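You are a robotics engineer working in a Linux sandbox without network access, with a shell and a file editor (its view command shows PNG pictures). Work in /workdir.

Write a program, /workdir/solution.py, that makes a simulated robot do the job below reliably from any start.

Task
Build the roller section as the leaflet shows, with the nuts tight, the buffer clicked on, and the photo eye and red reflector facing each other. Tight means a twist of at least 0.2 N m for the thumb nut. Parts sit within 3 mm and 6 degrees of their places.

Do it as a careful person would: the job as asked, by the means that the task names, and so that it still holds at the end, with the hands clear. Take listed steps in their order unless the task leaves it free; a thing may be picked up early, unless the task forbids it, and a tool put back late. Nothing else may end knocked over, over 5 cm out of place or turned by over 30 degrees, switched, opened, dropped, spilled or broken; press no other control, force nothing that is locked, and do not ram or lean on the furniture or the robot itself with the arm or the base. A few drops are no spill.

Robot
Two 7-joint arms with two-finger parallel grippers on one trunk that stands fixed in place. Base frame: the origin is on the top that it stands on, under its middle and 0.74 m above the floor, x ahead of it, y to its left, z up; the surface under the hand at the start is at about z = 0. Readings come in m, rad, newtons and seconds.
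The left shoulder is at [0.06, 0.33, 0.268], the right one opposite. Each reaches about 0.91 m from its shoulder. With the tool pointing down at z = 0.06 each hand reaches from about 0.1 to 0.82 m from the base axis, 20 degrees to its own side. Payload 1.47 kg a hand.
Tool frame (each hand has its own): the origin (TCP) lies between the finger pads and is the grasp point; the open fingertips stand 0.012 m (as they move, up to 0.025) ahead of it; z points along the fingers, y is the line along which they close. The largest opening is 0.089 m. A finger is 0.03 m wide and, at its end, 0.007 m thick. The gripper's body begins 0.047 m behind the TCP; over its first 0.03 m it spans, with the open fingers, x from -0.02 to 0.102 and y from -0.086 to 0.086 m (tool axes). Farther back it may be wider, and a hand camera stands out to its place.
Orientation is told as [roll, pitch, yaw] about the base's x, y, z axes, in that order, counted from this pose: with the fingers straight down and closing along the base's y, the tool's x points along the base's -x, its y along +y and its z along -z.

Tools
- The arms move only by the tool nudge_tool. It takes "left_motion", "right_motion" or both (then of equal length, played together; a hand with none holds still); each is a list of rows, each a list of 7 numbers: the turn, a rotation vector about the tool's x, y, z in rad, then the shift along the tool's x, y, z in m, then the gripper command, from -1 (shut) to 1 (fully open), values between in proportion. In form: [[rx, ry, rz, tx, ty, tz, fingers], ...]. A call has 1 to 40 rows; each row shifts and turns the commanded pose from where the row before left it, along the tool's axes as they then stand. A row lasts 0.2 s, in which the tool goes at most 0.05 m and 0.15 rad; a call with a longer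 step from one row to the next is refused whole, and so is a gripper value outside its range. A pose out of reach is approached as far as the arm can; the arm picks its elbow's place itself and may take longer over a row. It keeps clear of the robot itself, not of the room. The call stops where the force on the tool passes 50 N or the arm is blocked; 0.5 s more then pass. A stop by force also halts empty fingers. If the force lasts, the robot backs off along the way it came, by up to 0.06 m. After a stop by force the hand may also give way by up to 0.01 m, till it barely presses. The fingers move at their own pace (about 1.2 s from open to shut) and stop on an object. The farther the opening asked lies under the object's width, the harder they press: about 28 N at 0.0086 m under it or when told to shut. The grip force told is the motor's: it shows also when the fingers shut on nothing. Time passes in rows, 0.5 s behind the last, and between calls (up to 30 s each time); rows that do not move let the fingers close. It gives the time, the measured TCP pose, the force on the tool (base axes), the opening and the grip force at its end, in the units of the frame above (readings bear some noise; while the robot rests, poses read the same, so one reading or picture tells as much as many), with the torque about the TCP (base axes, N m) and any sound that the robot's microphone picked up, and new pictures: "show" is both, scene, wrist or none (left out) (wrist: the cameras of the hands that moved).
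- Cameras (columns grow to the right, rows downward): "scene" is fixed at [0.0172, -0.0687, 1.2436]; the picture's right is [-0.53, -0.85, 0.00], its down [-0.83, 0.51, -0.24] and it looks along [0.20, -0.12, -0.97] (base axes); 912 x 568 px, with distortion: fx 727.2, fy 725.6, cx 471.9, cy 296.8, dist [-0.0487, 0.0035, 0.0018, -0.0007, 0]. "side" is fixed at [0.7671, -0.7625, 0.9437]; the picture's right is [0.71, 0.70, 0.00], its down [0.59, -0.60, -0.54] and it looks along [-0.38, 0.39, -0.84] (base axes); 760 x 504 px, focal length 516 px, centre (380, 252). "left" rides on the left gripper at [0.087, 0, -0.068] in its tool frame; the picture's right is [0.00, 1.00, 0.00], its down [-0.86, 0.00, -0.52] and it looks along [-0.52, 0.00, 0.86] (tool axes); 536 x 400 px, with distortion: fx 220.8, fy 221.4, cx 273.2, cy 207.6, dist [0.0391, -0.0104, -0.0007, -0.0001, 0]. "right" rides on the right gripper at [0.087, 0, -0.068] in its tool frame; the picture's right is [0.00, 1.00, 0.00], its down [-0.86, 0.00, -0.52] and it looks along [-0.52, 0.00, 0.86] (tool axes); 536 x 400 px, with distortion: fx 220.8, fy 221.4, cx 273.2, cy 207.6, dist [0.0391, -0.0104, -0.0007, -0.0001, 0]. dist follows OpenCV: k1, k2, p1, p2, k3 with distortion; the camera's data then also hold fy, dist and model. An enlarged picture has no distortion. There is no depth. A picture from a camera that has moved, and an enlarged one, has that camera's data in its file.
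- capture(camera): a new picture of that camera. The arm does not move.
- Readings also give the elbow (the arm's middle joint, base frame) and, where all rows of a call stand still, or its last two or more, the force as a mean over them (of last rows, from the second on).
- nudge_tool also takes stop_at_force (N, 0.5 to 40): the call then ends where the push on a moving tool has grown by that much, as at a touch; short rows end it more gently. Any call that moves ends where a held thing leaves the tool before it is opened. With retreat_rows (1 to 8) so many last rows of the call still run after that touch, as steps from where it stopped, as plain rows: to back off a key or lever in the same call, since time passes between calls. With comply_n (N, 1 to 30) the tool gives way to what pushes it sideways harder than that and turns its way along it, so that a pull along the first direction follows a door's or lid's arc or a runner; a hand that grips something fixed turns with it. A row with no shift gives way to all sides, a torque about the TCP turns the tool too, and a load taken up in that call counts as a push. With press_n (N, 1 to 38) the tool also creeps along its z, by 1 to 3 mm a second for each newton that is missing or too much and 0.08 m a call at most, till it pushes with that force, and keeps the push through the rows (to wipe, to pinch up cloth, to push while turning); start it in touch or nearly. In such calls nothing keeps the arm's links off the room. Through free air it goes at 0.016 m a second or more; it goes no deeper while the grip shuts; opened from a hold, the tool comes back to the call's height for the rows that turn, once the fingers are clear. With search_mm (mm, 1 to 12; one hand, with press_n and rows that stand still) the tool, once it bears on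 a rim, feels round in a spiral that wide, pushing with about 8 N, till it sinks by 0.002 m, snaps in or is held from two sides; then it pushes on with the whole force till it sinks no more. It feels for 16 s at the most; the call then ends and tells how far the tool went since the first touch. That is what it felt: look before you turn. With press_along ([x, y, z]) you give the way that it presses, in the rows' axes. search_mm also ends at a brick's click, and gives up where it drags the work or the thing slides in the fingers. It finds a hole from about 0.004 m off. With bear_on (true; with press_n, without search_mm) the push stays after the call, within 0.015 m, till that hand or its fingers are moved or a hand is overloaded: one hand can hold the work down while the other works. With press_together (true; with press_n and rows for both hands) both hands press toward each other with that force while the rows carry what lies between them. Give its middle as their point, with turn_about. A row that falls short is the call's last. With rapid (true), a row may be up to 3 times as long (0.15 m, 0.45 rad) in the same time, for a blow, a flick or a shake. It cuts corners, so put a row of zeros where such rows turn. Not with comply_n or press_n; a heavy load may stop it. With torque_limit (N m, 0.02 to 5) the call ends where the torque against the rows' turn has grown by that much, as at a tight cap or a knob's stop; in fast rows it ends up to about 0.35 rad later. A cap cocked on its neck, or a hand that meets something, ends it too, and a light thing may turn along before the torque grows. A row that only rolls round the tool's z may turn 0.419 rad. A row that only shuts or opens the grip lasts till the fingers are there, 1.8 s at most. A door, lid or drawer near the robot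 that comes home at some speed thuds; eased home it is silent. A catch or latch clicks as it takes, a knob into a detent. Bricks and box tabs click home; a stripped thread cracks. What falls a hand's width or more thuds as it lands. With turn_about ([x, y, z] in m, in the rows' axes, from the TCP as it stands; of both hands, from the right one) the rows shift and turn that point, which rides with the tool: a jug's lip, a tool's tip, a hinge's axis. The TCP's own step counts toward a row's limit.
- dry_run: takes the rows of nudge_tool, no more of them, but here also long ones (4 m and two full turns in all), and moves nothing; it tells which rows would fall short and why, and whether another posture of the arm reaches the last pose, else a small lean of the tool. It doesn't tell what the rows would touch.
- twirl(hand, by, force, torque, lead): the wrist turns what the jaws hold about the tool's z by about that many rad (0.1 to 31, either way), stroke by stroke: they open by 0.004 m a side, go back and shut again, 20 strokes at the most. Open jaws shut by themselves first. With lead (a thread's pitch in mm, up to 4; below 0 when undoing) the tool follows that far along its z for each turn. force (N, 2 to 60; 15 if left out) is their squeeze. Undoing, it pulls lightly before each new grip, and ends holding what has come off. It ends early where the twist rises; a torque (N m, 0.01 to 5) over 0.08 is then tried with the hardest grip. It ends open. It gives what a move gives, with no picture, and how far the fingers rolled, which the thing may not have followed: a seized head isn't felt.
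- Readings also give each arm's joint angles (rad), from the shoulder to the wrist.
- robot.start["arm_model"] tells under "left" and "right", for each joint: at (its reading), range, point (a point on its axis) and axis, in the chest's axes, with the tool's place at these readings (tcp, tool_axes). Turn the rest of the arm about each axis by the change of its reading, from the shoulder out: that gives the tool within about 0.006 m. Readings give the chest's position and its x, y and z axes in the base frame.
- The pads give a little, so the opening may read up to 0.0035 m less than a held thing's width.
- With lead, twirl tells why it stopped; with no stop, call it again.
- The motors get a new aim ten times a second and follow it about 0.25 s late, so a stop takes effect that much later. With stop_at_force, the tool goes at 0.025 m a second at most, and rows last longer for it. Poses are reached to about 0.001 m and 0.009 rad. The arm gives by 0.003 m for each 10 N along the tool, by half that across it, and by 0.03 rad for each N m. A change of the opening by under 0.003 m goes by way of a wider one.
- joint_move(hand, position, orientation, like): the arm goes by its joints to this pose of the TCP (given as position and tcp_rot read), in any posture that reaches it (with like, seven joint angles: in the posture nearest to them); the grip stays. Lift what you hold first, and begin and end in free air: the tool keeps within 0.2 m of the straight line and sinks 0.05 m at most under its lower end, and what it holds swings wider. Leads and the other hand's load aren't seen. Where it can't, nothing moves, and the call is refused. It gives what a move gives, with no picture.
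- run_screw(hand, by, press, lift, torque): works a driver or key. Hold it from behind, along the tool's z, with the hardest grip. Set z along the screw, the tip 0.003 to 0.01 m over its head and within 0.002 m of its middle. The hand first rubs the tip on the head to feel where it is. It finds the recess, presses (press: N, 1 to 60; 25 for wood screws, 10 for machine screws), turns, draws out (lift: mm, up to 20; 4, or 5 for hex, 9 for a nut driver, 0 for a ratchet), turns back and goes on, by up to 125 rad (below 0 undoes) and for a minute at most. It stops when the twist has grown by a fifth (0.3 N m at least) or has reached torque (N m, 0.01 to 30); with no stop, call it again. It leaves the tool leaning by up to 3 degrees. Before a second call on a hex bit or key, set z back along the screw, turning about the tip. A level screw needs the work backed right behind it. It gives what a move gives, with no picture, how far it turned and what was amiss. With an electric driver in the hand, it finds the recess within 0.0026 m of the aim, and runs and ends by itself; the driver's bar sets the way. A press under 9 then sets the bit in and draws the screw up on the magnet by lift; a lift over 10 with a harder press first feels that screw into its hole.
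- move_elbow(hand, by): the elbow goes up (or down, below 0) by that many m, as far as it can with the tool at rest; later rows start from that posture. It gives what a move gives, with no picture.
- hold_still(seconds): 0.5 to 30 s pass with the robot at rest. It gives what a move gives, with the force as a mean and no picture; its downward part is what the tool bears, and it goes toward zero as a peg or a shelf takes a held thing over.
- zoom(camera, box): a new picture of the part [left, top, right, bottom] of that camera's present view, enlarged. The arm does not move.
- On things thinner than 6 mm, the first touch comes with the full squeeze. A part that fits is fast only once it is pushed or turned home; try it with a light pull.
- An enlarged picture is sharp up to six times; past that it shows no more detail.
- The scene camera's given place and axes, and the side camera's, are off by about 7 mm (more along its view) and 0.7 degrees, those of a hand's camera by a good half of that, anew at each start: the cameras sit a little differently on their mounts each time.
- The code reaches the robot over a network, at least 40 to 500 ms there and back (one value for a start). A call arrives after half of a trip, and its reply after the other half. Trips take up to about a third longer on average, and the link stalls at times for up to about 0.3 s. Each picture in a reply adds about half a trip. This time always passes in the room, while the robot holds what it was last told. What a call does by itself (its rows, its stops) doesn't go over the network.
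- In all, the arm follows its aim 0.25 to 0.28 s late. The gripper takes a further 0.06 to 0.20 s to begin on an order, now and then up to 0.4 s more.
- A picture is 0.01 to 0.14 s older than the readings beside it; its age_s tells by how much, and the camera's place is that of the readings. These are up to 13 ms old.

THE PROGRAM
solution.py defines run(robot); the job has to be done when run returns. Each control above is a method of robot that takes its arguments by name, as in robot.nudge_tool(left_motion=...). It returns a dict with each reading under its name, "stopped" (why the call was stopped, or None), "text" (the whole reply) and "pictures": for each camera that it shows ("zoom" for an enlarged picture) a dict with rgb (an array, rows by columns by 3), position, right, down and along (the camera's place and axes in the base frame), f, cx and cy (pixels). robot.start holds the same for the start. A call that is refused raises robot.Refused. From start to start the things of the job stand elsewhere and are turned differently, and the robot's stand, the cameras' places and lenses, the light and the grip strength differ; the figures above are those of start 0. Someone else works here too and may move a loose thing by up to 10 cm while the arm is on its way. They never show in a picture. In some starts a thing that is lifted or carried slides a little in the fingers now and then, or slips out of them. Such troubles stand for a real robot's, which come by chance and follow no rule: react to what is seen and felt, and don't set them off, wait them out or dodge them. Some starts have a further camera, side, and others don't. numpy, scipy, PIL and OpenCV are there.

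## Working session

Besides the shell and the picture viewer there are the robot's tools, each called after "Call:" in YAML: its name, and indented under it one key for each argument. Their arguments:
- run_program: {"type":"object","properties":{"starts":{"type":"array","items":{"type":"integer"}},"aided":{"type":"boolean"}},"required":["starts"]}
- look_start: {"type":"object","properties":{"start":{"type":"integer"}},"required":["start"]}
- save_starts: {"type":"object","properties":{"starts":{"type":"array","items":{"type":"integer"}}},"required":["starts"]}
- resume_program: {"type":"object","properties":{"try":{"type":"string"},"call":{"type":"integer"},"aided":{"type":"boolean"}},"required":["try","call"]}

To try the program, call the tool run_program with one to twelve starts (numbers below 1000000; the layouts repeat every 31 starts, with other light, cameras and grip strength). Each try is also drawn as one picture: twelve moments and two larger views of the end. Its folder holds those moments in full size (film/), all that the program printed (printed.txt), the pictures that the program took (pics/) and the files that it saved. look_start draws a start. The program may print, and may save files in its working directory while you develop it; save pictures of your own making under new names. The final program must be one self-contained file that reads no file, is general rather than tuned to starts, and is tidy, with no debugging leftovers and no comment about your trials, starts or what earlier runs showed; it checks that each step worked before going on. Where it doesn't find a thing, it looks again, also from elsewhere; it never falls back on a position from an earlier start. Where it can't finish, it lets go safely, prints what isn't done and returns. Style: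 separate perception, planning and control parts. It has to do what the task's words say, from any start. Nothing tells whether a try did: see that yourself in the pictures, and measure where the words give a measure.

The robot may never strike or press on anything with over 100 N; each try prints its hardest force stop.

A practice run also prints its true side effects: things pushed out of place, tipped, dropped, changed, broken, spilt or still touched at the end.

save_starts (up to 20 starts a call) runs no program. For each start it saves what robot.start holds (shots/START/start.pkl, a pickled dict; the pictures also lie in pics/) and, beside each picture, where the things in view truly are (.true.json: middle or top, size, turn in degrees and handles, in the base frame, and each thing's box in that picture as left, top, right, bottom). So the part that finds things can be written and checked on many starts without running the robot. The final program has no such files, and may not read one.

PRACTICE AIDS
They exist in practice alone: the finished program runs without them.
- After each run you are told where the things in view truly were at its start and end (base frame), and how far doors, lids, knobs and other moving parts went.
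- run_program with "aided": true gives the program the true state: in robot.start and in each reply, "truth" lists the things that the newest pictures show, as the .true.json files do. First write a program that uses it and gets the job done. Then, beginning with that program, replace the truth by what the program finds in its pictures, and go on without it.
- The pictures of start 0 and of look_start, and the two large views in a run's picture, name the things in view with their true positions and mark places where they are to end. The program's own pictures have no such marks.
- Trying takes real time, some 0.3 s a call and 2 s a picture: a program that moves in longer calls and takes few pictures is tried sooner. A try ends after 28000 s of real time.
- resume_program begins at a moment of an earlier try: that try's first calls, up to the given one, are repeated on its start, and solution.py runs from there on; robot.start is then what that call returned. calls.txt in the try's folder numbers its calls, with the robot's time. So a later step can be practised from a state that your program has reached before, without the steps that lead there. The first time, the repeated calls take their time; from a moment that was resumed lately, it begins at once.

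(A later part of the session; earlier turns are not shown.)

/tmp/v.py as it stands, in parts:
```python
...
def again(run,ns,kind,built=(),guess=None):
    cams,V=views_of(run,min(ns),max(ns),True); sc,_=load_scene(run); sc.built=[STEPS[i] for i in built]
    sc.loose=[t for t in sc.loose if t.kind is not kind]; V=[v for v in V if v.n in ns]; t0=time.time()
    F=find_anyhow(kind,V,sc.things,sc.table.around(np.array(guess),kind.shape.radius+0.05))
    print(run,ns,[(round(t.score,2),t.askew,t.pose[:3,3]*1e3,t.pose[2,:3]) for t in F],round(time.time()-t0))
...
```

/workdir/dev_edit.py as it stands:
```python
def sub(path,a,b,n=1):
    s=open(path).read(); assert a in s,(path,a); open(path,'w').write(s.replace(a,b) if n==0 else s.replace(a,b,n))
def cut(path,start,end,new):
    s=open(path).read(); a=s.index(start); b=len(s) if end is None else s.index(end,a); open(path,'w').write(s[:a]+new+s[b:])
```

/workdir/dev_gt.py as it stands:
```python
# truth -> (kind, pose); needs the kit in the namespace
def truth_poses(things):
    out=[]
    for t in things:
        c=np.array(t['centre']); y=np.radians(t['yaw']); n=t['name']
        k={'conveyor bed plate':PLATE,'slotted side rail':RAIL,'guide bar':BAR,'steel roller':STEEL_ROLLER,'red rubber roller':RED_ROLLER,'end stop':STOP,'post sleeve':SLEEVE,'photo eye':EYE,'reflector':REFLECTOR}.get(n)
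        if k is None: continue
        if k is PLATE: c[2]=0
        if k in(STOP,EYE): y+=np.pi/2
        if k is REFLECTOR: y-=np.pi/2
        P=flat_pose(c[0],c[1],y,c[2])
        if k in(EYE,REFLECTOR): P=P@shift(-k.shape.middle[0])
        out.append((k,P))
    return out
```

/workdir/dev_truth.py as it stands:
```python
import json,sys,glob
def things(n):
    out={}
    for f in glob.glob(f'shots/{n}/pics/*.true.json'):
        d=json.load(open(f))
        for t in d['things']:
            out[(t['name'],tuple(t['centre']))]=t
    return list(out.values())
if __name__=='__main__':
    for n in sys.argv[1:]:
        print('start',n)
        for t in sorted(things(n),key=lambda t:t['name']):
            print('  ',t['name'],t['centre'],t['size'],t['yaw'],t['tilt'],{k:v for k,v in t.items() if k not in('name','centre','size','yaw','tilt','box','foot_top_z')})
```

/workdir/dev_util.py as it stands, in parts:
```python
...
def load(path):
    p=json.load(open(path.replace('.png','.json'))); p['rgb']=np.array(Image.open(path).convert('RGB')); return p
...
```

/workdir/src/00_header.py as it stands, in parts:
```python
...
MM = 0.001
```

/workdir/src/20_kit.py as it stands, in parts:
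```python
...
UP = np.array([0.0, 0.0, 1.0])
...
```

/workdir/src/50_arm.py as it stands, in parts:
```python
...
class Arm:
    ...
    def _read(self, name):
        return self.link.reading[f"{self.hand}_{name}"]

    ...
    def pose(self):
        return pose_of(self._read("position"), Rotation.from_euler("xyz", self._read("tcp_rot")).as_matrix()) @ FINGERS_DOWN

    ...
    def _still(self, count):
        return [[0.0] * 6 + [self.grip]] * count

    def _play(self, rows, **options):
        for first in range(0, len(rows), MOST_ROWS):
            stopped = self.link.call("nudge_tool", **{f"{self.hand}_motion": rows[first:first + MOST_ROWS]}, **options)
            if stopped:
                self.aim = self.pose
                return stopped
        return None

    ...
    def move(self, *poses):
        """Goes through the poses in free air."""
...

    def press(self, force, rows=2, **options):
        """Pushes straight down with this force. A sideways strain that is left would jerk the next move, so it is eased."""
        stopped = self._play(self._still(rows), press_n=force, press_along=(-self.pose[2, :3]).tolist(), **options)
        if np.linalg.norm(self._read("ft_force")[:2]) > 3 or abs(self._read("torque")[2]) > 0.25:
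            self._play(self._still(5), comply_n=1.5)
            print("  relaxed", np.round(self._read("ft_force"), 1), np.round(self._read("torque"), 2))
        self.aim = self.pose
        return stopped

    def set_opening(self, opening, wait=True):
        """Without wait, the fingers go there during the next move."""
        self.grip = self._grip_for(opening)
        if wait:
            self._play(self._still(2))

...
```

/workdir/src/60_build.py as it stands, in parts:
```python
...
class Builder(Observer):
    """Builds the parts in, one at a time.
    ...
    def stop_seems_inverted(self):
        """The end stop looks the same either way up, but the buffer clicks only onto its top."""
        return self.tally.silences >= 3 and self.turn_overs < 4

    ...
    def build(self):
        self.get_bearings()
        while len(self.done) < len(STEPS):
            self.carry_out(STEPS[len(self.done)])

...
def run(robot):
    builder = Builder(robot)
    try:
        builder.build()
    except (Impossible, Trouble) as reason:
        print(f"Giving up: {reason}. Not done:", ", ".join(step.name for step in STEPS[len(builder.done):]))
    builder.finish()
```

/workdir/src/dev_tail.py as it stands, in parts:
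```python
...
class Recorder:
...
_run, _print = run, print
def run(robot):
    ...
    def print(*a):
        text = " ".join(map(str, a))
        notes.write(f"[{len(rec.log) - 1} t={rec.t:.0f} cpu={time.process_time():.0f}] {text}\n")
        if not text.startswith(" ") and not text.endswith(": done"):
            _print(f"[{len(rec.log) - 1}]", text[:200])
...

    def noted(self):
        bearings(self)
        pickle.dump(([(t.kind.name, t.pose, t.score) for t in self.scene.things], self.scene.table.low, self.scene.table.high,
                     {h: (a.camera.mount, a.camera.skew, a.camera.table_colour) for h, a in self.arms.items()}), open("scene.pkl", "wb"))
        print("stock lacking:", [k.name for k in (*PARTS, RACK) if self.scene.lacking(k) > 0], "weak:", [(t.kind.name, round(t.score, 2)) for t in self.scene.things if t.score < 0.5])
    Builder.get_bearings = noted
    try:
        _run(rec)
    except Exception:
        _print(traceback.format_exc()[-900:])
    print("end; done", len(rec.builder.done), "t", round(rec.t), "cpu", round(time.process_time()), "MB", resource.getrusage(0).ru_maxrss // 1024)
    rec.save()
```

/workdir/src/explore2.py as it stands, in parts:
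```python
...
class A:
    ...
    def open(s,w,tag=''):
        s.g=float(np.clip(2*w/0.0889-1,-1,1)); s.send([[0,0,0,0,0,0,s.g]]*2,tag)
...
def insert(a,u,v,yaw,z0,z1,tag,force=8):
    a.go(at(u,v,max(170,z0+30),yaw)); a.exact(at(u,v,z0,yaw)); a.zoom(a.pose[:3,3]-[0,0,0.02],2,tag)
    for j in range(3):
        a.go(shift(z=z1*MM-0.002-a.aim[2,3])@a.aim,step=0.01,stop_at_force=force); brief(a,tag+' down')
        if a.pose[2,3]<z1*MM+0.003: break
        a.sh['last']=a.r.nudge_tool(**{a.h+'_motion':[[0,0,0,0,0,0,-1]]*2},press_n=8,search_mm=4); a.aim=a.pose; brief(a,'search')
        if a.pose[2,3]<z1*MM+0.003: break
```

```bash
cd /workdir; grep -h "relaxed" runs/020_*/notes.txt | head -20; ./py /tmp/t3.py | cut -c1-220 | tail -70
```

```text
[273 t=748 cpu=100]   relaxed [-9.4  0.3 26.3] [ 0.03  0.36 -0.02]
[283 t=761 cpu=100]   relaxed [-10.9   0.9  28. ] [ 0.06  0.37 -0.04]
[295 t=777 cpu=101]   relaxed [-11.5   2.8  26.9] [ 0.11  0.38 -0.02]
[74 t=185 cpu=46]   relaxed [ 1.7  3.4 -6.3] [ 0.09 -0.01  0.05]
[296 t=803 cpu=107]   relaxed [-6.5  5.8 26.4] [0.29 0.34 0.05]
[306 t=816 cpu=108]   relaxed [-6.7 10.1 27.3] [ 0.35  0.29 -0.02]
[318 t=832 cpu=108]   relaxed [-7.8  8.7 28.3] [0.33 0.16 0.01]
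[269 t=794 cpu=96]   relaxed [-9.5  0.8 26.5] [ 0.07  0.34 -0.01]
[279 t=808 cpu=96]   relaxed [-10.   -0.1  26.1] [ 0.04  0.31 -0.01]
[287 t=820 cpu=97]   relaxed [-10.2   1.7  26.3] [ 0.04  0.33 -0.03]
[56 t=160 cpu=37]   relaxed [-1.6  0.1  2.1] [ 0.48  0.13 -0.04]
[256 t=731 cpu=99]   relaxed [-7.6  8.  27.8] [ 0.29  0.11 -0.02]
[267 t=746 cpu=99]   relaxed [-8.9  6.9 25.9] [0.24 0.27 0.01]
[276 t=759 cpu=100]   relaxed [-8.8  7.9 26.9] [0.26 0.26 0.04]
move>move 22 mean [0.1  0.03 0.3 ] sd [0.86 1.2  1.32] max lateral 3.8
slow>still 193 mean [-0.24  0.1  -0.59] sd [1.37 1.34 3.16] max lateral 6.3
touch>still 71 mean [-0.1   0.25  0.32] sd [1.14 0.99 1.02] max lateral 4.1
search>still 21 mean [-0.6   0.53 -1.04] sd [1.79 1.9  2.56] max lateral 7.5
still>move 8 mean [ 0.57 -0.33 -0.55] sd [0.76 0.95 1.39] max lateral 2.4
move>touch 5 mean [-0.32 -0.6  -0.04] sd [0.89 0.89 0.71] max lateral 2.0
touch>search 9 mean [-0.57 -1.14 -1.3 ] sd [2.11 2.13 2.52] max lateral 5.3
touch>press 14 mean [ -1.01  -0.01 -11.98] sd [0.81 0.68 0.64] max lateral 3.3
slow>press 10 mean [ -2.71   0.09 -13.6 ] sd [0.53 0.86 0.78] max lateral 3.6
press>search 8 mean [-2.1  -0.15 -4.  ] sd [1.58 1.46 1.92] max lateral 5.5
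still>still 2 mean [-0.3  -1.05 -0.5 ] sd [1.3  1.05 0.8 ] max lateral 2.3
('search>still', '21', 169, array([-4. ,  6.3, -6.9]), 0.019, array([ 7. , -6.1,  5.2]))
('search>still', '23', 272, array([-1.3,  1.5, -0.3]), 0.0, array([-0.5, -0.4,  2.2]))
('search>still', '23', 292, array([ 1.1,  0.2, -0.6]), 0.0, array([-0.6,  0.1,  1.4]))
('search>still', '24', 84, array([-3.8,  1.7, -0.7]), 0.001, array([ 0.3, -0.4,  1. ]))
('search>still', '24', 274, array([-2.9, -1.7, -8.7]), 0.029, array([9.3, 0.6, 9. ]))
('search>still', '24', 293, array([-2.7,  3.4, -2.5]), 0.0, array([0.6, 0. , 0. ]))
('search>still', '24', 596, array([-0.3, -1.2,  0.6]), 0.0, array([0.2, 0.2, 0.2]))
('search>still', '25', 77, array([-1.4, -2. , -0.1]), 0.001, array([-0.6,  0. , -0.4]))
('search>still', '25', 99, array([-1.5, -1.5,  0.5]), 0.001, array([-0.3,  0.3,  0. ]))
('search>still', '25', 244, array([ 0.5,  0.2, -1.2]), 0.0, array([-0.1, -1.4, -0.1]))
('search>still', '26', 65, array([0.1, 1. , 0.7]), 0.002, array([ 0.9,  0.3, -1.1]))
('search>still', '26', 262, array([-0.2,  0.9, -0.7]), 0.0, array([-0.4, -0.2,  0.3]))
('search>still', '26', 286, array([ 1.5, -0.2,  0.7]), 0.0, array([-0.3, -0.3,  0.9]))
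('search>still', '26', 335, array([-0.8,  0.7,  2.1]), 0.0, array([ 0. , -0.8,  0. ]))
('search>still', '26', 406, array([ 1.4, -1.7, -0.4]), 0.0, array([-0.1,  0.9,  0.3]))
('search>still', '27', 220, array([-0.6,  2.7, -4.1]), 0.035, array([-2.3, -3.5,  5.2]))
('search>still', '27', 258, array([-0.9,  0.6,  0.4]), 0.002, array([ 0.7,  1.3, -1.8]))
('search>still', '28', 66, array([-1.6,  1.2,  0.1]), 0.001, array([-1.5, -0.8,  0.6]))
('search>still', '28', 86, array([-0.1, -0.3, -1.1]), 0.0, array([-0.8, -0.4,  0. ]))
('search>still', '28', 262, array([ 2.3, -0.5, -1.1]), 0.004, array([0.1, 1. , 0.7]))
('search>still', '28', 285, array([ 2.7, -0.1,  1.4]), 0.002, array([-0.8,  0.1, -0.4]))
```

```bash
cd /workdir; cat dev_trace.py; cat dev_load.py; cat /tmp/t7.py
```

```text
import sys,pickle,glob,numpy as np
run=glob.glob('/workdir/runs/'+sys.argv[1])[0]; a,b=int(sys.argv[2]),int(sys.argv[3])
log=pickle.load(open(run+'/log.pkl','rb'))
notes={}
for l in open(run+'/notes.txt'):
    if l.startswith('['): notes.setdefault(int(l[1:].split()[0]),[]).append(l.split('] ',1)[1].strip())
f=lambda v,k=1,d=1:'['+' '.join(f'{x*k:.{d}f}' for x in v)+']'
for i in range(a,min(b+1,len(log))):
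    n,kw,r=log[i]; h=kw.get('hand') or kw.get('camera') or ('left' if 'left_motion' in kw else 'right')
    o={k:v for k,v in kw.items() if k not in('left_motion','right_motion','hand','camera','press_along','box')}
    s=f'{i} {n[:5]} {h[0]}'
    if h+'_motion' in kw:
        m=np.array(kw[h+'_motion']); s+=f' {len(m)}r d{f(m[:,3:6].sum(0),1000)} g{(m[-1,6]+1)*44.45:.0f}'
    s+=' '+' '.join(f'{k}={v}' for k,v in o.items())
    if h+'_position' in r:
        s+=f" -> t{r['t']:.0f} {f(r[h+'_position'],1000)} {f(r[h+'_tcp_rot'],1,3)} F{f(r[h+'_ft_force'])} T{f(r[h+'_torque'],1,2)} o{r[h+'_opening']*1000:.1f}"
        if len(sys.argv)>4: s+=' q'+f(r[h+'_joint angles'],1,2)
    if r.get('stopped'): s+=' STOP '+r['stopped'][:130]
    if r.get('sound'): s+=' SOUND '+str(r['sound'])
    if n=='dry_run': s+=' '+r['text'][:100].replace('\n',' ')
    print(s)
    for l in notes.get(i,[]): print('    #',l)
import glob,pickle,time,sys
for f in sorted(glob.glob('/workdir/src/[0-9]*.py')): exec(compile(open(f).read(),f,'exec'))
exec(open('/workdir/dev_gt.py').read())
from dev_util import sheet
import dev_truth
np.set_printoptions(precision=2,suppress=True,linewidth=200)
def tool_of(r,h): return pose_of(r[h+'_position'],Rotation.from_euler('xyz',r[h+'_tcp_rot']).as_matrix())@FINGERS_DOWN
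def load_views(run):
    cams={h:Camera() for h in HANDS}; V=[]
    for h,r,p,t in pickle.load(open(f'/workdir/runs/{run}/log.pkl','rb')):
        V.append(View(p,cams[h],tool_of(r,h),r[h+'_opening'])); V[-1].hand=h; V[-1].tag=t
    return cams,V
def drawn(v,things,k=1):
    im=cv2.resize(v.rgb,None,fx=k,fy=k,interpolation=cv2.INTER_CUBIC)
    for t in things:
        o=Outline(v,t.kind.shape,t.pose,[b for b in things if b is not t],most=600)
        if len(o.points):
            for p in o.project(t.pose)[0]: cv2.circle(im,tuple(np.round((p+0.5)*k-0.5).astype(int)),1 if k>1 else 0,(255,0,255),-1)
    return im

def symmetries(k): return [f@s for f in ([np.eye(4),FLIP] if k.flips else [np.eye(4)]) for s in spins(k.spin)]
def err(t,G):
    c=[(gap(t.pose@s,g)[0]+0.01*gap(t.pose@s,g)[1],gap(t.pose@s,g)) for k,g in G if k is t.kind for s in symmetries(t.kind)]
    return '' if not c else '%.1f/%.0f'%(min(c)[1][0]*1000,np.degrees(min(c)[1][1]))
from PIL import Image
import os,json
def load_log(run):
    run=glob.glob(f'/workdir/runs/{run}')[0]
    log=pickle.load(open(run+'/log.pkl','rb')); pics=sorted(glob.glob(run+'/pics/*_zoom.png'),key=lambda f:int(os.path.basename(f).split('_')[0])); k=0
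    for e in log:
        if e[0]=='zoom': e[2]['pictures']['zoom']['file']=pics[k]; k+=1
    return log
def picture(e):
    p=dict(e[2]['pictures']['zoom']); p['rgb']=np.array(Image.open(p['file']).convert('RGB')); return p
def views_of(run,first=0,last=10**9,calibrated=False):
    log=load_log(run); cams={h:Camera() for h in HANDS}; V=[]
    if calibrated:
        for h,c in load_scene(run)[1].items(): cams[h]=c
    for i,e in enumerate(log):
        if 'left_position' in e[2]: r=e[2]
        if e[0]=='zoom' and first<=i<=last:
            h=e[1]['camera']; v=View(picture(e),cams[h],tool_of(r,h),r[h+'_opening']); v.hand=h; v.n=i; v.truth=e[2].get('truth'); V.append(v)
    return cams,V
KINDS={k.name:k for k in (*PARTS,RACK,PLATE,LEAFLET)}
def load_scene(run):
    T,lo,hi,C=pickle.load(open(glob.glob(f'/workdir/runs/{run}')[0]+'/scene.pkl','rb'))
    T=[Thing(KINDS[n],p,s) for n,p,s in T]
    sc=Scene.__new__(Scene); sc.plate=T[0]; sc.built=[]; sc.table=Map(lo,hi); sc.leaflet=next((t for t in T if t.kind is LEAFLET),None)
    sc.loose=[t for t in T if t.kind not in(PLATE,LEAFLET)]
    return sc,{h:Camera(*c) for h,c in C.items()}
class Diverged(BaseException): pass
class Replay:
    """Plays a log back to the program."""
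    class Refused(Exception): pass
    def __init__(s,run,until=10**9):
        s.log=load_log(run); s.i=0; s.until=until; s.start=dict(s.log[0][2])
        for p in s.start['pictures'].values(): p['rgb']=np.zeros((400,536,3),np.uint8)
    def __getattr__(s,name):
        def call(**kw):
            s.i+=1
            if s.i>=min(len(s.log),s.until) or s.log[s.i][0]!=name: raise Diverged(s.i,name)
            e=s.log[s.i]
            return dict(e[2],pictures={'zoom':picture(e)}) if name=='zoom' else e[2]
        return call
from dev_load import *
import re
for run in sorted(glob.glob('runs/0[12][0789]_*')):
    try: log=pickle.load(open(run+'/log.pkl','rb')); txt=open(run+'/notes.txt').read()
    except Exception: continue
    for m in re.finditer(r'\[(\d+) .*seat buffer (.*snap)',txt):
        n=int(m[1]); out=[]
        for i in range(n-3,n+1):
            name,kw,r=log[i]
            if name=='nudge_tool':
                h='left' if 'left_motion' in kw else 'right'
                out.append(f"{'press' if 'press_n' in kw else 'lower' if 'stop_at_force' in kw else 'move'} z={r[h+'_position'][2]*1000:.1f} Fz={r[h+'_ft_force'][2]} {r.get('heard') or ''}")
        print(run[5:],n,m[2],'|',' ; '.join(out[-3:]))
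```

```bash
cd /workdir; ./tr 019_start21 158 176 | cut -c1-260; echo; ./tr 019_start24 266 280 | cut -c1-260; echo; grep -n "seat buffer" runs/019_start24/notes.txt; ./py /tmp/t7.py
```

```text
158 nudge l 4r d[0.6 0.6 30.3] g56 stop_at_force=6 -> t325 [426.8 179.1 35.8] [-0.002 0.001 1.578] F[-0.9 0.4 -0.4] T[0.01 0.05 0.02] o56.0
159 nudge l 2r d[0.0 0.0 0.0] g0  -> t327 [426.9 179.1 36.0] [-0.002 0.001 1.578] F[0.7 0.5 0.5] T[0.03 0.00 0.00] o31.2
160 nudge l 7r d[-2.1 -0.0 -134.0] g0  -> t329 [424.7 181.2 168.6] [-0.002 0.001 1.578] F[-0.1 0.2 -1.6] T[0.01 0.01 0.02] o31.2
    # picked red roller left final cost 2.9 lean 0 at [0.427 0.181 0.022] width 31.2
161 nudge l 14r d[178.2 149.6 -1.2] g0  -> t332 [446.7 -101.1 171.3] [0.000 0.005 -3.114] F[0.5 0.1 -1.6] T[-0.03 -0.03 0.00] o31.2
162 zoom l 
    # in hand red roller 0.87 -0.2 -1.3 -0.5
163 zoom l 
    # plate 0.62 [ 0.2 -0.1]
164 nudge l 4r d[0.5 0.7 89.3] g0  -> t335 [447.0 -100.7 82.5] [0.000 0.004 -3.114] F[0.7 -0.4 -1.3] T[-0.03 0.00 0.01] o31.2
165 nudge l 3r d[0.4 1.1 0.5] g0  -> t336 [447.4 -102.1 82.1] [0.000 0.005 -3.114] F[-0.3 0.2 -2.1] T[0.03 -0.01 -0.03] o31.2
166 nudge l 5r d[-0.1 -0.0 33.1] g0 stop_at_force=8 -> t338 [447.5 -102.1 58.5] [0.000 0.005 -3.115] F[0.0 0.4 -0.4] T[-0.02 0.02 -0.03] o31.2 STOP stopped in row 4 (left hand): the force on the tool changed by as much as was asked; the commanded pose now lies
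167 nudge l 2r d[0.0 0.0 0.0] g0 press_n=8 search_mm=4.0 -> t356 [445.3 -100.0 51.5] [0.016 0.007 -3.120] F[7.0 -6.1 5.2] T[-0.05 -0.06 0.03] o31.8
    # seat red roller 6.5 -0.5 aside 2.9 [-2.  -1.6]
168 nudge l 2r d[0.0 0.0 0.0] g37  -> t358 [445.0 -101.4 51.9] [0.017 0.007 -3.122] F[0.7 -1.6 -0.2] T[-0.03 0.02 0.00] o36.2
169 nudge l 7r d[1.1 2.3 -118.1] g37  -> t360 [441.2 -95.4 163.1] [0.000 0.002 -3.114] F[-0.6 0.4 0.4] T[0.00 -0.01 0.04] o36.7
170 nudge l 3r d[3.9 6.5 -6.9] g37  -> t361 [445.4 -101.7 169.9] [0.012 0.002 -3.122] F[-0.2 0.5 -0.5] T[-0.01 -0.03 -0.01] o36.7
171 zoom l 
    # verify 0.28 [-1.1  1.7  3.6] -1.4
172 nudge l 6r d[0.0 0.7 -70.1] g37  -> t363 [447.1 -102.9 239.7] [0.005 0.000 -2.785] F[-0.5 0.0 -0.4] T[-0.01 -0.04 -0.02] o36.7
173 zoom l 
174 nudge l 20r d[-1.5 0.4 -0.3] g37  -> t368 [443.5 -103.8 238.7] [0.000 0.003 1.096] F[-0.4 0.4 0.5] T[-0.01 0.02 0.03] o36.7
175 zoom l 
    # plate 0.53 [0.3 0.3]
    # verify 0.21 [-1.3  0.3  2.1] 0.0
176 nudge l 6r d[-2.5 -0.4 -121.3] g37  -> t370 [444.8 -100.5 360.5] [0.002 -0.002 0.700] F[0.4 0.1 0.4] T[0.00 0.01 0.01] o36.7

266 zoom r 
    # plate 0.64 [0.7 0.4]
267 nudge r 5r d[2.1 -0.8 130.8] g0  -> t617 [371.0 -1.8 114.6] [-0.002 -0.003 -1.575] F[0.0 -0.5 -0.2] T[0.00 0.00 -0.03] o16.0
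268 nudge r 3r d[-1.9 -1.0 -2.3] g0  -> t619 [369.6 -4.9 116.8] [-0.002 -0.003 -1.576] F[0.5 0.2 -0.7] T[0.00 0.02 -0.02] o16.0
269 nudge r 3r d[1.3 0.4 -0.1] g0  -> t620 [369.4 -3.0 117.1] [-0.002 -0.003 -1.575] F[-1.0 0.3 -0.4] T[0.00 -0.01 -0.01] o16.0
270 nudge r 3r d[-0.6 0.6 0.2] g0  -> t622 [369.8 -4.3 117.7] [0.005 -0.007 -1.576] F[-0.3 -0.8 -0.1] T[-0.01 0.02 0.02] o16.0
271 nudge r 6r d[0.2 -0.1 40.8] g0 stop_at_force=8 -> t624 [369.3 -3.5 85.1] [0.005 -0.009 -1.574] F[-1.0 0.6 -0.3] T[0.01 0.04 0.02] o16.0 STOP stopped in row 6 (right hand): the force on the tool changed by as much as was asked; the commanded pose now lies o
272 nudge r 2r d[0.0 0.0 0.0] g0 press_n=8 search_mm=4.0 -> t642 [368.4 -3.8 78.7] [0.021 0.000 -1.581] F[9.3 0.6 9.0] T[0.05 -0.11 0.60] o16.0
    # seat guide bar 5.2 -1.2 aside 1.8 [-0.  -1.1]
273 nudge r 2r d[0.0 0.0 0.0] g32  -> t644 [368.5 -3.8 78.6] [0.021 0.000 -1.580] F[-0.1 0.2 0.3] T[-0.01 0.00 0.00] o32.3
274 nudge r 8r d[-0.5 4.7 -171.3] g32  -> t646 [366.7 -6.0 241.3] [0.000 -0.012 -1.597] F[-0.4 -0.2 0.8] T[0.01 0.03 0.00] o32.3
275 nudge r 3r d[1.6 2.8 -8.7] g32  -> t648 [368.5 -3.1 251.4] [0.021 0.002 -1.585] F[0.0 0.5 -0.9] T[0.01 0.00 0.03] o32.3
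276 zoom r 
    # verify 1.02 [ 0.2 -0.3 -3.2] -0.1
    # guide bar 1: done
277 dry_r r 17r d[-35.3 -24.9 176.2] g32  every row is in reach
278 nudge r 16r d[-342.9 455.2 5.2] g40  -> t655 [405.6 -536.3 251.9] [0.003 0.004 2.855] F[0.2 -0.6 -0.2] T[0.00 -0.02 0.03] o40.2
279 zoom r 
280 nudge r 6r d[1.5 -2.5 158.9] g40  -> t658 [407.2 -533.2 92.9] [0.004 -0.002 2.848] F[0.0 -0.2 0.1] T[-0.03 0.01 -0.03] o40.2

139:[513 t=1744 cpu=170]   seat buffer -0.3 -0.3 aside 1.4 [-1.2  0.7] 
140:[514 t=1745 cpu=170]   seat buffer -0.6 -0.6 aside 0.5 [0.2 0.3] snap
018_start14 130 -0.1 -0.1 aside 1.3 [1.  0.7] snap | move z=108.1 Fz=0.3  ; move z=107.1 Fz=-0.1  ; lower z=89.5 Fz=3.5 snap
019_start24 514 -0.6 -0.6 aside 0.5 [0.2 0.3] snap | lower z=88.7 Fz=0.8  ; press z=88.5 Fz=30.8  ; lower z=88.2 Fz=30.9 snap
019_start25 424 0.2 0.2 aside 1.1 [0.6 0.8] snap | move z=105.9 Fz=-1.2  ; move z=107.3 Fz=-0.8  ; lower z=88.7 Fz=5.5 snap
019_start26 513 0.1 0.1 aside 1.7 [0.7 1.5] snap | move z=105.1 Fz=-0.5  ; move z=106.2 Fz=-0.1  ; lower z=88.0 Fz=4.8 snap
019_start27 479 -0.3 -0.3 aside 1.0 [0.8 0.6] snap | move z=107.1 Fz=-1.3  ; lower z=89.2 Fz=4.4 snap
019_start28 468 0.2 0.2 aside 1.9 [ 1.8 -0.4] snap | move z=105.6 Fz=-0.3  ; move z=107.9 Fz=-0.5  ; lower z=89.4 Fz=-0.1 snap
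020_start0 390 0.0 0.0 aside 1.1 [0.2 1.1] snap | move z=108.7 Fz=-0.3  ; move z=107.6 Fz=-0.4  ; lower z=90.4 Fz=4.3 snap
020_start1 414 0.1 0.1 aside 1.3 [ 0.9 -0.7] snap | move z=108.1 Fz=-0.8  ; lower z=91.5 Fz=5.5 snap
020_start29 387 0.1 0.1 aside 1.2 [1.2 0. ] snap | move z=107.9 Fz=-0.8  ; move z=107.8 Fz=-0.7  ; lower z=89.2 Fz=0.3 snap
020_start30 373 0.1 0.1 aside 0.9 [ 0.6 -0.6] snap | move z=106.5 Fz=-0.8  ; move z=105.2 Fz=-0.4  ; lower z=87.8 Fz=0.5 snap
```

```bash
cd /workdir; cat > /tmp/t8.py <<'E'
import pickle,sys,glob
log=pickle.load(open(glob.glob('/workdir/runs/'+sys.argv[1])[0]+'/log.pkl','rb'))
for i in map(int,sys.argv[2:]):
    n,kw,r=log[i]; print(i,n,{k:v for k,v in kw.items() if 'motion' not in k},'stopped=',r.get('stopped')); t=r['text']; print('   ',[l for l in t.split('\n') if not l.startswith(('left_','right_','chest','t:','truth'))][:6], [k for k in r if not k.startswith(('left_','right_','chest'))])
E
python3 /tmp/t8.py 019_start24 271 272 273 274 513 514 | cut -c1-900; ./tr 019_start24 509 518 | cut -c1-250; ./tr 020_start0 268 278 | cut -c1-250
```

```text
271 nudge_tool {'stop_at_force': 8} stopped= stopped in row 6 (right hand): the force on the tool changed by as much as was asked; the commanded pose now lies on the row's line, as far along as the tool got
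    ["right joints allow a turn about the tool's z of: [3.84, -2.443]", "stopped in row 6 (right hand): the force on the tool changed by as much as was asked; the commanded pose now lies on the row's line, as far along as the tool got"] ['stopped', 'text', 't', "right joints allow a turn about the tool's z of", 'stopped in row 6 (right hand)', 'truth', 'pictures']
272 nudge_tool {'press_n': 8, 'press_along': [0.008999878500492072, -0.004999776668903321, 0.9999470008056613], 'search_mm': 4.0} stopped= None
    ["right joints allow a turn about the tool's z of: [3.84, -2.443]", 'the right tool went since the first touch: [-0.0014, -0.0007, -0.0011]'] ['stopped', 'text', 't', "right joints allow a turn about the tool's z of", 'the right tool went since the first touch', 'truth', 'pictures']
273 nudge_tool {} stopped= None
    ["right joints allow a turn about the tool's z of: [3.84, -2.443]"] ['stopped', 'text', 't', "right joints allow a turn about the tool's z of", 'truth', 'pictures']
274 nudge_tool {} stopped= None
    ["right joints allow a turn about the tool's z of: [3.84, -2.269]"] ['stopped', 'text', 't', "right joints allow a turn about the tool's z of", 'truth', 'pictures']
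513 nudge_tool {'press_n': 28, 'press_along': [-0.0019999986666669333, 0.003999981333365867, 0.9999900000273331]} stopped= None
    ["left joints allow a turn about the tool's z of: [3.491, -2.618]"] ['stopped', 'text', 't', "left joints allow a turn about the tool's z of", 'truth', 'pictures']
514 nudge_tool {'stop_at_force': 8} stopped= None
    ["left joints allow a turn about the tool's z of: [3.491, -2.618]", 'heard: snap'] ['stopped', 'text', 't', "left joints allow a turn about the tool's z of", 'heard', 'truth', 'pictures']
509 zoom l 
    # plate 0.57 [-0.1 -0.4]
510 nudge l 4r d[0.3 -1.2 59.7] g0  -> t1738 [442.0 178.9 109.2] [-0.005 -0.002 3.138] F[0.3 0.4 -0.7] T[-0.04 0.02 -0.01] o24.6
511 nudge l 3r d[-1.3 1.1 2.4] g0  -> t1740 [440.2 177.6 106.4] [-0.005 -0.002 3.138] F[-0.4 -0.9 0.2] T[0.01 0.00 0.01] o24.6
512 nudge l 4r d[0.0 0.1 20.6] g0 stop_at_force=8 -> t1742 [438.5 178.2 88.7] [-0.004 0.002 3.138] F[-0.2 1.0 0.8] T[0.01 0.05 0.01] o24.6 STOP stopped in row 4 (left hand): the force on the tool changed by as much as was asked; the commanded pose no
513 nudge l 8r d[0.0 0.0 0.0] g0 press_n=28 -> t1744 [439.5 177.0 88.5] [-0.007 0.002 3.138] F[-12.2 3.9 30.8] T[0.23 0.45 0.04] o24.6
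    # seat buffer -0.3 -0.3 aside 1.4 [-1.2  0.7]
514 nudge l 2r d[-0.0 0.0 2.7] g0 stop_at_force=8 -> t1745 [440.8 177.4 88.2] [-0.005 0.007 3.136] F[-10.4 4.7 30.9] T[0.19 0.41 -0.02] o24.6
    # seat buffer -0.6 -0.6 aside 0.5 [0.2 0.3] snap
515 nudge l 2r d[0.0 0.0 0.0] g40  -> t1748 [442.0 177.6 88.4] [-0.005 0.008 3.136] F[0.0 0.0 0.2] T[-0.04 -0.04 -0.02] o40.3
516 nudge l 6r d[-1.8 -1.0 -81.6] g40  -> t1750 [435.8 176.6 154.8] [-0.001 -0.002 3.137] F[0.5 0.7 -0.7] T[-0.03 0.02 0.01] o40.3
517 nudge l 3r d[4.2 -1.4 -15.2] g40  -> t1751 [439.4 179.1 169.7] [-0.009 0.002 3.136] F[-1.2 0.5 -0.3] T[0.00 0.01 -0.02] o40.3
518 zoom l 
    # verify 0.96 [ 0.4 -2.1  2. ] -0.2
    # buffer: done
268 zoom r 
    # plate 0.72 [-0.1  0.4]
269 nudge r 4r d[-5.1 -1.4 59.7] g0  -> t741 [441.5 -395.9 108.6] [-0.002 0.000 3.129] F[0.0 0.1 -0.1] T[0.03 0.02 0.02] o25.1
270 nudge r 3r d[0.3 2.4 1.7] g0  -> t742 [441.3 -398.1 106.4] [-0.002 0.000 3.129] F[0.2 0.1 0.2] T[-0.01 0.01 0.03] o25.1
271 nudge r 4r d[0.0 0.0 20.5] g0 stop_at_force=8 -> t744 [439.6 -397.8 89.0] [-0.002 0.000 3.128] F[-0.6 -0.4 4.6] T[0.01 0.07 0.00] o25.1
272 nudge r 8r d[0.0 0.0 0.0] g0 press_n=28 -> t746 [440.4 -398.1 88.8] [-0.002 0.000 3.128] F[-11.2 1.4 27.4] T[0.05 0.34 0.01] o25.1
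273 nudge r 5r d[0.0 0.0 0.0] g0 comply_n=1.5 -> t748 [440.9 -398.1 88.8] [-0.002 0.000 3.128] F[-9.4 0.3 26.3] T[0.03 0.36 -0.02] o25.1
    # relaxed [-9.4  0.3 26.3] [ 0.03  0.36 -0.02]
    # seat buffer -0.1 -0.1 aside 0.9 [-0.9 -0.2]
274 nudge r 6r d[0.9 0.3 -81.2] g0  -> t750 [441.0 -398.6 157.5] [-0.002 0.000 3.129] F[0.0 0.5 -0.1] T[-0.03 0.00 0.00] o25.1
275 nudge r 3r d[0.8 -0.1 -12.5] g0  -> t751 [442.4 -398.0 170.0] [-0.002 0.000 3.129] F[-0.6 -0.3 -0.1] T[0.00 0.02 0.02] o25.1
276 zoom r 
    # in hand buffer 0.68 -0.3 0.1 0.5
277 zoom r 
    # plate 0.69 [0.  0.2]
278 nudge r 4r d[-0.5 0.2 63.1] g0  -> t753 [440.6 -398.2 108.7] [0.002 0.000 3.129] F[-0.2 -0.4 0.2] T[-0.01 0.00 0.00] o25.1
```

```bash
cd /workdir; cat > /tmp/e1.py <<'E'
import sys; sys.path.insert(0,'/workdir')
from dev_edit import *
A='/workdir/src/50_arm.py'; B='/workdir/src/60_build.py'
cut(A,'    def press(self, force, rows=2','    def set_opening(','''    def ease(self):
        """Yields to what bears on the tool, since a strain that is left would jerk the next move."""
        for _ in range(6):
            force, torque = np.array(self._read("ft_force")), self._read("torque")[2]
            force[2] = max(force[2] - 2.0, 0.0)
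            if np.linalg.norm(force) < 2.5 and abs(torque) < 0.2:
                break
            axes = self.pose[:3, :3]
            self._play([[*(0.025 * torque * UP @ axes).tolist(), *(0.4 * MM * force @ axes).tolist(), self.grip]] + self._still(2))
            print("  eased", np.round(force, 1), round(torque, 2), "->", np.round(self._read("ft_force"), 1), np.round(self._read("torque"), 2))
        self.aim = self.pose

    def press(self, force, rows=2, **options):
        """Pushes straight down with this force, and eases off again."""
        stopped = self._play(self._still(rows), press_n=force, press_along=(-self.pose[2, :3]).tolist(), **options)
        self.ease()
        return stopped

''')
sub(B,'self.tally.silences >= 3 and','self.tally.silences >= 4 and')
E
cat dev_edit.py; python3 /tmp/e1.py; sed -n '/def ease/,/def set_opening/p' src/50_arm.py; ./py dev_names.py | tail -4
```

```text
def sub(path,a,b,n=1):
    s=open(path).read(); assert a in s,(path,a); open(path,'w').write(s.replace(a,b) if n==0 else s.replace(a,b,n))
def cut(path,start,end,new):
    s=open(path).read(); a=s.index(start); b=len(s) if end is None else s.index(end,a); open(path,'w').write(s[:a]+new+s[b:])
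    def ease(self):
        """Yields to what bears on the tool, since a strain that is left would jerk the next move."""
        for _ in range(6):
            force, torque = np.array(self._read("ft_force")), self._read("torque")[2]
            force[2] = max(force[2] - 2.0, 0.0)
            if np.linalg.norm(force) < 2.5 and abs(torque) < 0.2:
                break
            axes = self.pose[:3, :3]
            self._play([[*(0.025 * torque * UP @ axes).tolist(), *(0.4 * MM * force @ axes).tolist(), self.grip]] + self._still(2))
            print("  eased", np.round(force, 1), round(torque, 2), "->", np.round(self._read("ft_force"), 1), np.round(self._read("torque"), 2))
        self.aim = self.pose

    def press(self, force, rows=2, **options):
        """Pushes straight down with this force, and eases off again."""
        stopped = self._play(self._still(rows), press_n=force, press_along=(-self.pose[2, :3]).tolist(), **options)
        self.ease()
        return stopped

    def set_opening(self, opening, wait=True):
unused: ['__post_init__']
attributes not defined here: ['Refused', 'T', 'all', 'any', 'append', 'argmax', 'argmin', 'as_matrix', 'as_rotvec', 'astype', 'choice', 'copy', 'default_rng', 'dirichlet', 'dry_run', 'exponential', 'extend', 'fromkeys', 'get', 'imag', 'index', 'integers', 'items', 'join', 'max', 'mean', 'min', 'neighbors', 'norm', 'normal', 'permutation', 'pop', 'prod', 'ravel', 'real', 'reduceat', 'remove', 'reshape', 'round', 'setdefault', 'simplices', 'solve', 'start', 'sum', 'suppress', 'take', 'tobytes', 'tolist', 'transpose', 'uniform', 'values', 'zoom']
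stored, never read: []
long lines: 13
```

```bash
cd /workdir; cat src/30_camera.py
```

```text
# ======================================================================================================================
# Perception: pictures, and how well a shape in a pose explains them
# ======================================================================================================================

BEIGE = np.array([1.03, 1.0, 0.81])
LIKELY, SURE = 0.35, 0.55
BRIGHTEST = 65535


def band(values, low, high, soft):
    return np.clip(np.minimum(values - low, high - values) / soft + 0.5, 0.0, 1.0)


TINTS = {
    "plain": lambda hue, sat, val: band(sat, -1, 0.155, 0.04),
    "steel": lambda hue, sat, val: np.maximum(band(sat, -1, 0.17, 0.04), band(val, 0, 0.55, 0.2) * band(sat, -1, 0.45, 0.1)),
    "shiny": lambda hue, sat, val: band(sat, -1, 0.19, 0.04) * band(val, 0.5, 9, 0.2),
    "grey": lambda hue, sat, val: band(sat, -1, 0.175, 0.04) * band(val, 0.22, 0.9, 0.12),
    "white": lambda hue, sat, val: band(sat, -1, 0.16, 0.04) * band(val, 0.6, 9, 0.2),
    "black": lambda hue, sat, val: band(val, -1, 0.55, 0.12) * band(sat, -1, 0.5, 0.1),
    "red": lambda hue, sat, val: band((hue + 60) % 360, 40, 75, 5) * band(sat, 0.4, 2, 0.15),
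    "orange": lambda hue, sat, val: band(hue, 15, 35, 5) * band(sat, 0.48, 2, 0.12),
    "wood": lambda hue, sat, val: band(hue, 24, 43, 5) * band(sat, 0.3, 0.6, 0.06),
    "gold": lambda hue, sat, val: band(hue, 36, 72, 5) * band(sat + 0.25 * np.clip(val - 1, 0, 1), 0.48, 2, 0.1),
    "yellow": lambda hue, sat, val: band(hue, 46, 68, 5) * band(sat, 0.42, 2, 0.1),
    "blue": lambda hue, sat, val: band(hue, 190, 245, 15) * band(sat, 0.22, 2, 0.1),
    "table": lambda hue, sat, val: band(hue, 42, 60, 5) * band(sat, 0.165, 0.29, 0.03),
}


@dataclass(eq=False)
class Camera:
    """A hand's camera: where it sits on the tool, how its picture is shifted, and how it renders the table's colour."""
    mount: np.ndarray = field(default_factory=CAMERA_MOUNT.copy)
    skew: np.ndarray = field(default_factory=lambda: np.zeros(2))
    table_colour: np.ndarray = field(default_factory=BEIGE.copy)


@dataclass(eq=False)
class Thing:
    """A thing is askew if it does not lie flat on the table, the plate or the rack, and inverted if it is known to stand
    upside down though it looks the same that way."""
    kind: Kind
    pose: np.ndarray
    score: float = 1.0
    askew: bool = False
    inverted: bool = False

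    def resembles(self, thing):
        gaps = [gap(self.pose @ same, thing.pose) for same in self.kind.symmetries]
        return self.kind is thing.kind and any(distance < 5 * MM and angle < 0.3 for distance, angle in gaps)


class View:
    """An enlarged picture from a hand's camera, with the tool's pose and opening at that moment."""

    def __init__(self, picture, camera, tool, opening):
        self.rgb, self.camera, self.tool = picture["rgb"], camera, tool
        self.focal, self.centre = picture["f"], np.array([picture["cx"], picture["cy"]]) - 0.5
        self.fingers = finger_shape(2 * round(opening / MM / 2))
        self.size = np.array(self.rgb.shape[1::-1])
        self._grain = None, None

    @property
    def pose(self):
        return self.tool @ self.camera.mount

    @property
    def eye(self):
        return self.pose[:3, 3]

    def project(self, points):
        local = moved(inverse(self.pose), points)
        return (local[..., :2] / np.maximum(local[..., 2:], 1e-3) + self.camera.skew) * self.focal + self.centre

    def frames(self, pixels, border=3):
        return ((pixels > border) & (pixels < self.size - 1 - border)).all(axis=-1)

    def pixel_size(self, point):
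        return max(moved(inverse(self.pose), point)[2], 0.05) / self.focal

    def sees(self, points, blockers=()):
        """Which points are in the picture and not behind the fingers, the robot's stand or the given things."""
        seen = self.frames(self.project(points))
        if not seen.any():
            return seen
        shapes, poses = zip((self.fingers, self.tool), (STAND, np.eye(4)), *((t.kind.shape, t.pose) for t in blockers))
        poses, eye = np.array(poses), self.eye
        middles = np.einsum("nij,nj->ni", poses[:, :3, :3], [shape.middle for shape in shapes]) + poses[:, :3, 3] - eye
        asides = (middles * middles).sum(axis=1) - (unit(points[seen] - eye) @ middles.T).max(axis=0) ** 2
        for shape, pose, aside in zip(shapes, poses, asides):
            if aside < shape.radius ** 2 and seen.any():
                back = inverse(pose)
                seen[seen] = ~shape.hides(moved(back, points[seen]), moved(back, eye), 0.0)
        return seen

    @cached_property
    def light(self):
        """The picture in proportion to the light, up to BRIGHTEST."""
        return cv2.GaussianBlur((BRIGHTEST * (np.arange(256) / 255) ** 2.2).astype(np.uint16)[self.rgb], (0, 0), 0.6)

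    @cached_property
    def directions(self):
        picture = cv2.GaussianBlur(np.log(self.rgb + np.float32(25)), (0, 0), 0.8)
        dx, dy = (cv2.Sobel(picture, cv2.CV_32F, *order, scale=1 / 8) for order in ((1, 0), (0, 1)))
        steps = np.dstack([(dx * dx - dy * dy).mean(axis=2), 2 * (dx * dy).mean(axis=2)])
        return steps / (np.linalg.norm(steps, axis=2, keepdims=True) + 0.02 ** 2)

    def grain(self, blur):
        """The edges as a field of doubled directions, so that a blurred copy still tells an edge's direction."""
        if self._grain[0] != blur:
            self._grain = blur, cv2.GaussianBlur(self.directions, (0, 0), max(0.8, 0.6 * blur))
        return self._grain[1]

    @cached_property
    def colours(self):
        """Hue in degrees, saturation, and brightness against the table's, with the camera's cast taken out."""
        balanced = cv2.GaussianBlur(self.rgb.astype(np.float32), (0, 0), 1.0) + 1
        balanced *= (BEIGE / self.camera.table_colour).astype(np.float32)
        hue, saturation, value = cv2.split(cv2.cvtColor(balanced, cv2.COLOR_RGB2HSV))
        table = value[(np.abs(hue - 50) < 20) & (np.abs(saturation - 0.21) < 0.05)]
        value /= np.clip(np.percentile(table, 65) if table.size > 5000 else 150, 90, 230)
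        return np.array([hue, saturation, value], np.float16)

    def tint(self, name, points=None):
        """How much each pixel, or the pixel of each of these points, looks like this colour, from 0 to 1."""
        colours = self.colours
        if points is not None:
            columns, rows = np.clip(np.round(self.project(points)), 0, self.size - 1).astype(int).T
            colours = colours[:, rows, columns]
        return TINTS[name](*colours.astype(np.float32))


def sample(image, pixels, border=cv2.BORDER_REPLICATE):
    pixels = np.asarray(pixels, np.float32)
    return cv2.remap(image, pixels.reshape(len(pixels), -1, 2), None, cv2.INTER_LINEAR, borderMode=border).reshape(
        pixels.shape[:-1] + image.shape[2:])


def doubled(normals):
    """Directions in a picture with their angles doubled, so that opposite ones are the same."""
    return np.stack([normals[..., 0] ** 2 - normals[..., 1] ** 2, 2 * normals.prod(axis=-1)], axis=-1)


def balance(camera, views):
    """Takes the most common pale yellowish colour in front of the robot as the table's."""
    spots = np.array(list(itertools.product(np.arange(0.1, 0.55, 0.01), np.arange(-0.45, 0.45, 0.01), [0.0])))
    colours = np.vstack([sample(cv2.blur(view.rgb, (5, 5)), pixels[view.frames(pixels)]) for view in views
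                         for pixels in [view.project(spots)] if view.frames(pixels).any()]) + 1.0
    ratios = np.log(colours / colours[:, 1:2])
    ratios = ratios[(colours[:, 1] > 70) & (np.abs(ratios - np.log(BEIGE)).max(axis=1) < 0.25)]
    mode = np.array([np.median(ratios[:, 0]), 0.0, np.percentile(ratios[:, 2], 30)])
    for width in (0.06, 0.04, 0.03, 0.03):
        mode = np.average(ratios, axis=0, weights=np.exp(-0.5 * ((ratios - mode) ** 2).sum(axis=1) / width ** 2) + 1e-12)
    camera.table_colour = np.exp(mode)


class Outline:
    """The edge points of a shape that one view should show, and where the picture has edges near them."""

    def __init__(self, view, shape, pose, blockers, most):
        self.view = view
        eye = moved(inverse(pose), view.eye)
        sight = eye - shape.edge_points
        first, second = (shape.first * sight).sum(axis=1) > 0, (shape.second * sight).sum(axis=1) > 0
        chosen = np.flatnonzero((first ^ second) | (first & second & shape.sharp))
        chosen = chosen[::max(1, int(view.frames(view.project(moved(pose, shape.edge_points[chosen]))).sum()) // most)]
        chosen = chosen[~shape.hides(shape.edge_points[chosen], eye, -0.2 * MM)]
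        weights = np.where((first ^ second)[chosen], 1.0, 0.5) * shape.edge_weights[chosen]
        seen = view.sees(moved(pose, shape.edge_points[chosen]), blockers)
        self.share = weights[seen].sum() / max(weights.sum(), 1.0)
        self.points, self.tangents = shape.edge_points[chosen[seen]], shape.tangents[chosen[seen]]
        self.weights = weights[seen]

    def project(self, pose):
        pixels = self.view.project(moved(pose, self.points))
        along = unit(self.view.project(moved(pose, self.points + 0.5 * MM * self.tangents)) - pixels)
        return pixels, along[:, ::-1] * (-1, 1)

    def match(self, pose, reach):
        """Looks across each edge, within this distance, for the nearest clear step in the picture."""
        pixels, self.normals = self.project(pose)
        self.pixel = self.view.pixel_size(moved(pose, self.points.mean(axis=0)))
        self.reach = float(np.clip(reach / self.pixel, 2.0, 16.0))
        offsets = np.arange(-np.ceil(self.reach) - 1.5, np.ceil(self.reach) + 1.6, 0.5)
        line = pixels[:, None] + offsets[:, None] * self.normals[:, None]
        sideways = (self.normals[:, ::-1] * (1, -1))[:, None]
        profile = sum(sample(self.view.light, line + side * sideways) / BRIGHTEST for side in (-1.2, 0, 1.2)) / 3
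        step = np.sqrt(((profile[:, 4:] - profile[:, :-4]) ** 2).mean(axis=2))
        contrast = step / ((profile[:, 4:] + profile[:, :-4]).mean(axis=2) / 2 + 0.02)
        offsets = offsets[2:-2]
        peaks = (step[:, 1:-1] >= step[:, :-2]) & (step[:, 1:-1] > step[:, 2:])
        clear = peaks * (contrast ** 2 / (contrast ** 2 + 0.12 ** 2))[:, 1:-1]
        best = (clear * np.exp(-(offsets[1:-1] / self.reach) ** 2)).argmax(axis=1)
        rows = np.arange(len(pixels))
        before, at, after = (step[rows, best + k] for k in range(3))
        found = offsets[best + 1] + np.clip(0.25 * (before - after) / np.minimum(before - 2 * at + after, -1e-9), -0.5, 0.5)
        self.targets = (pixels * self.normals).sum(axis=1) + found
        aligned = (unit(sample(self.view.directions, pixels + found[:, None] * self.normals)) * doubled(self.normals)).sum(axis=1)
        self.clear = clear[rows, best] * np.clip(0.2 + 1.2 * aligned, 0.0, 1.0)

    def equations(self, pose):
        """The misses in pixels, their weights, and their slopes along shifts of the points in the camera's frame."""
        local = moved(inverse(self.view.pose) @ pose, self.points)
        misses = (self.view.project(moved(pose, self.points)) * self.normals).sum(axis=1) - self.targets
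        depth = np.maximum(local[:, 2:], 1e-3)
        slopes = np.column_stack([self.normals, -(self.normals * local[:, :2] / depth).sum(axis=1)]) * self.view.focal / depth
        noise = max(0.5, 0.3 * MM / self.pixel, self.reach / 4)
        weights = self.weights * self.clear / (noise ** 2 + misses ** 2) / max(1.0, len(misses) / 40) ** 0.5
        return misses, weights, slopes, local

    def pose_slopes(self, pose, slopes, axes):
        """The slopes along the thing's shifts and turns about these axes through its origin."""
        slopes = slopes @ self.view.pose[:3, :3].T @ axes
        return np.column_stack([slopes, np.cross(self.points @ pose[:3, :3].T @ axes, slopes)])

    def support(self, pose):
        """The share of the outline that lies on edges of the picture."""
        self.match(pose, 1.2 * MM)
        misses = self.equations(pose)[0]
        near = np.exp(-0.5 * (misses / max(0.9, 0.6 * MM / self.pixel)) ** 2)
        return float(np.average(self.clear * near, weights=self.weights))


def outlines(shape, pose, views, blockers, most=3, points=260):
    """The outlines in those views that show the most of the shape."""
    corners = moved(pose, shape.face_points[::max(1, len(shape.face_points) // 40)])
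    framed = sorted(views, key=lambda view: -view.frames(view.project(corners)).mean())
    found = [Outline(view, shape, pose, blockers, points) for view in framed[:most] if view.frames(view.project(corners)).any()]
    return [outline for outline in found if len(outline.points) >= 10 and outline.share > 0.08]


def nudged(pose, values, axes):
    return pose_of(pose[:3, 3] + axes @ values[:3], turn(*axes @ values[3:])[:3, :3] @ pose[:3, :3])


def resting(distance=10 * MM, angle=0.3):
    """How freely a thing that stands on something level may differ from a guess: three shifts and three turns."""
    return np.array([distance, distance, 1e-6, 1e-6, 1e-6, angle])


def fit(shape, guess, views, blockers=(), freedom=resting(), axes=np.eye(3), reaches=(4, 2.5, 1.5, 1)):
    """The pose near the guess in which the shape's edges best meet the pictures', and its outlines there."""
    values, pose, lines = np.zeros(6), guess, []
    for index, reach in enumerate(reaches):
        if index % 2 == 0:
            lines = outlines(shape, pose, views, blockers)
        for line in lines:
            line.match(pose, reach * MM)
        for _ in range(2):
            matrix, vector = np.eye(6), -values / freedom
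            for line in lines:
                misses, weights, slopes, _ = line.equations(pose)
                slopes = line.pose_slopes(pose, slopes, axes) * freedom
                matrix, vector = matrix + slopes.T @ (slopes * weights[:, None]), vector - slopes.T @ (weights * misses)
            values = values + np.linalg.solve(matrix, vector) * freedom
            pose = nudged(guess, values, axes)
    return pose, lines
```

```bash
cd /workdir; cat > /tmp/e2.py <<'E'
import sys; sys.path.insert(0,'/workdir')
from dev_edit import *
B='/workdir/src/60_build.py'; D='/workdir/src/dev_tail.py'
sub(B,'    except (Impossible, Trouble) as reason:\n        print(f"Giving up','    except Exception as reason:\n        print(f"Giving up')
sub(D,'''    try:
        _run(rec)''','''    build = Builder.build

    def traced(self):
        try:
            build(self)
        except (Impossible, Trouble):
            raise
        except Exception:
            print("CRASH", traceback.format_exc()[-190:]); notes.write(traceback.format_exc())
            raise
    Builder.build = traced
    try:
        _run(rec)''')
E
python3 /tmp/e2.py; ./mk "dict()"
```

```text
2797 solution.py
```

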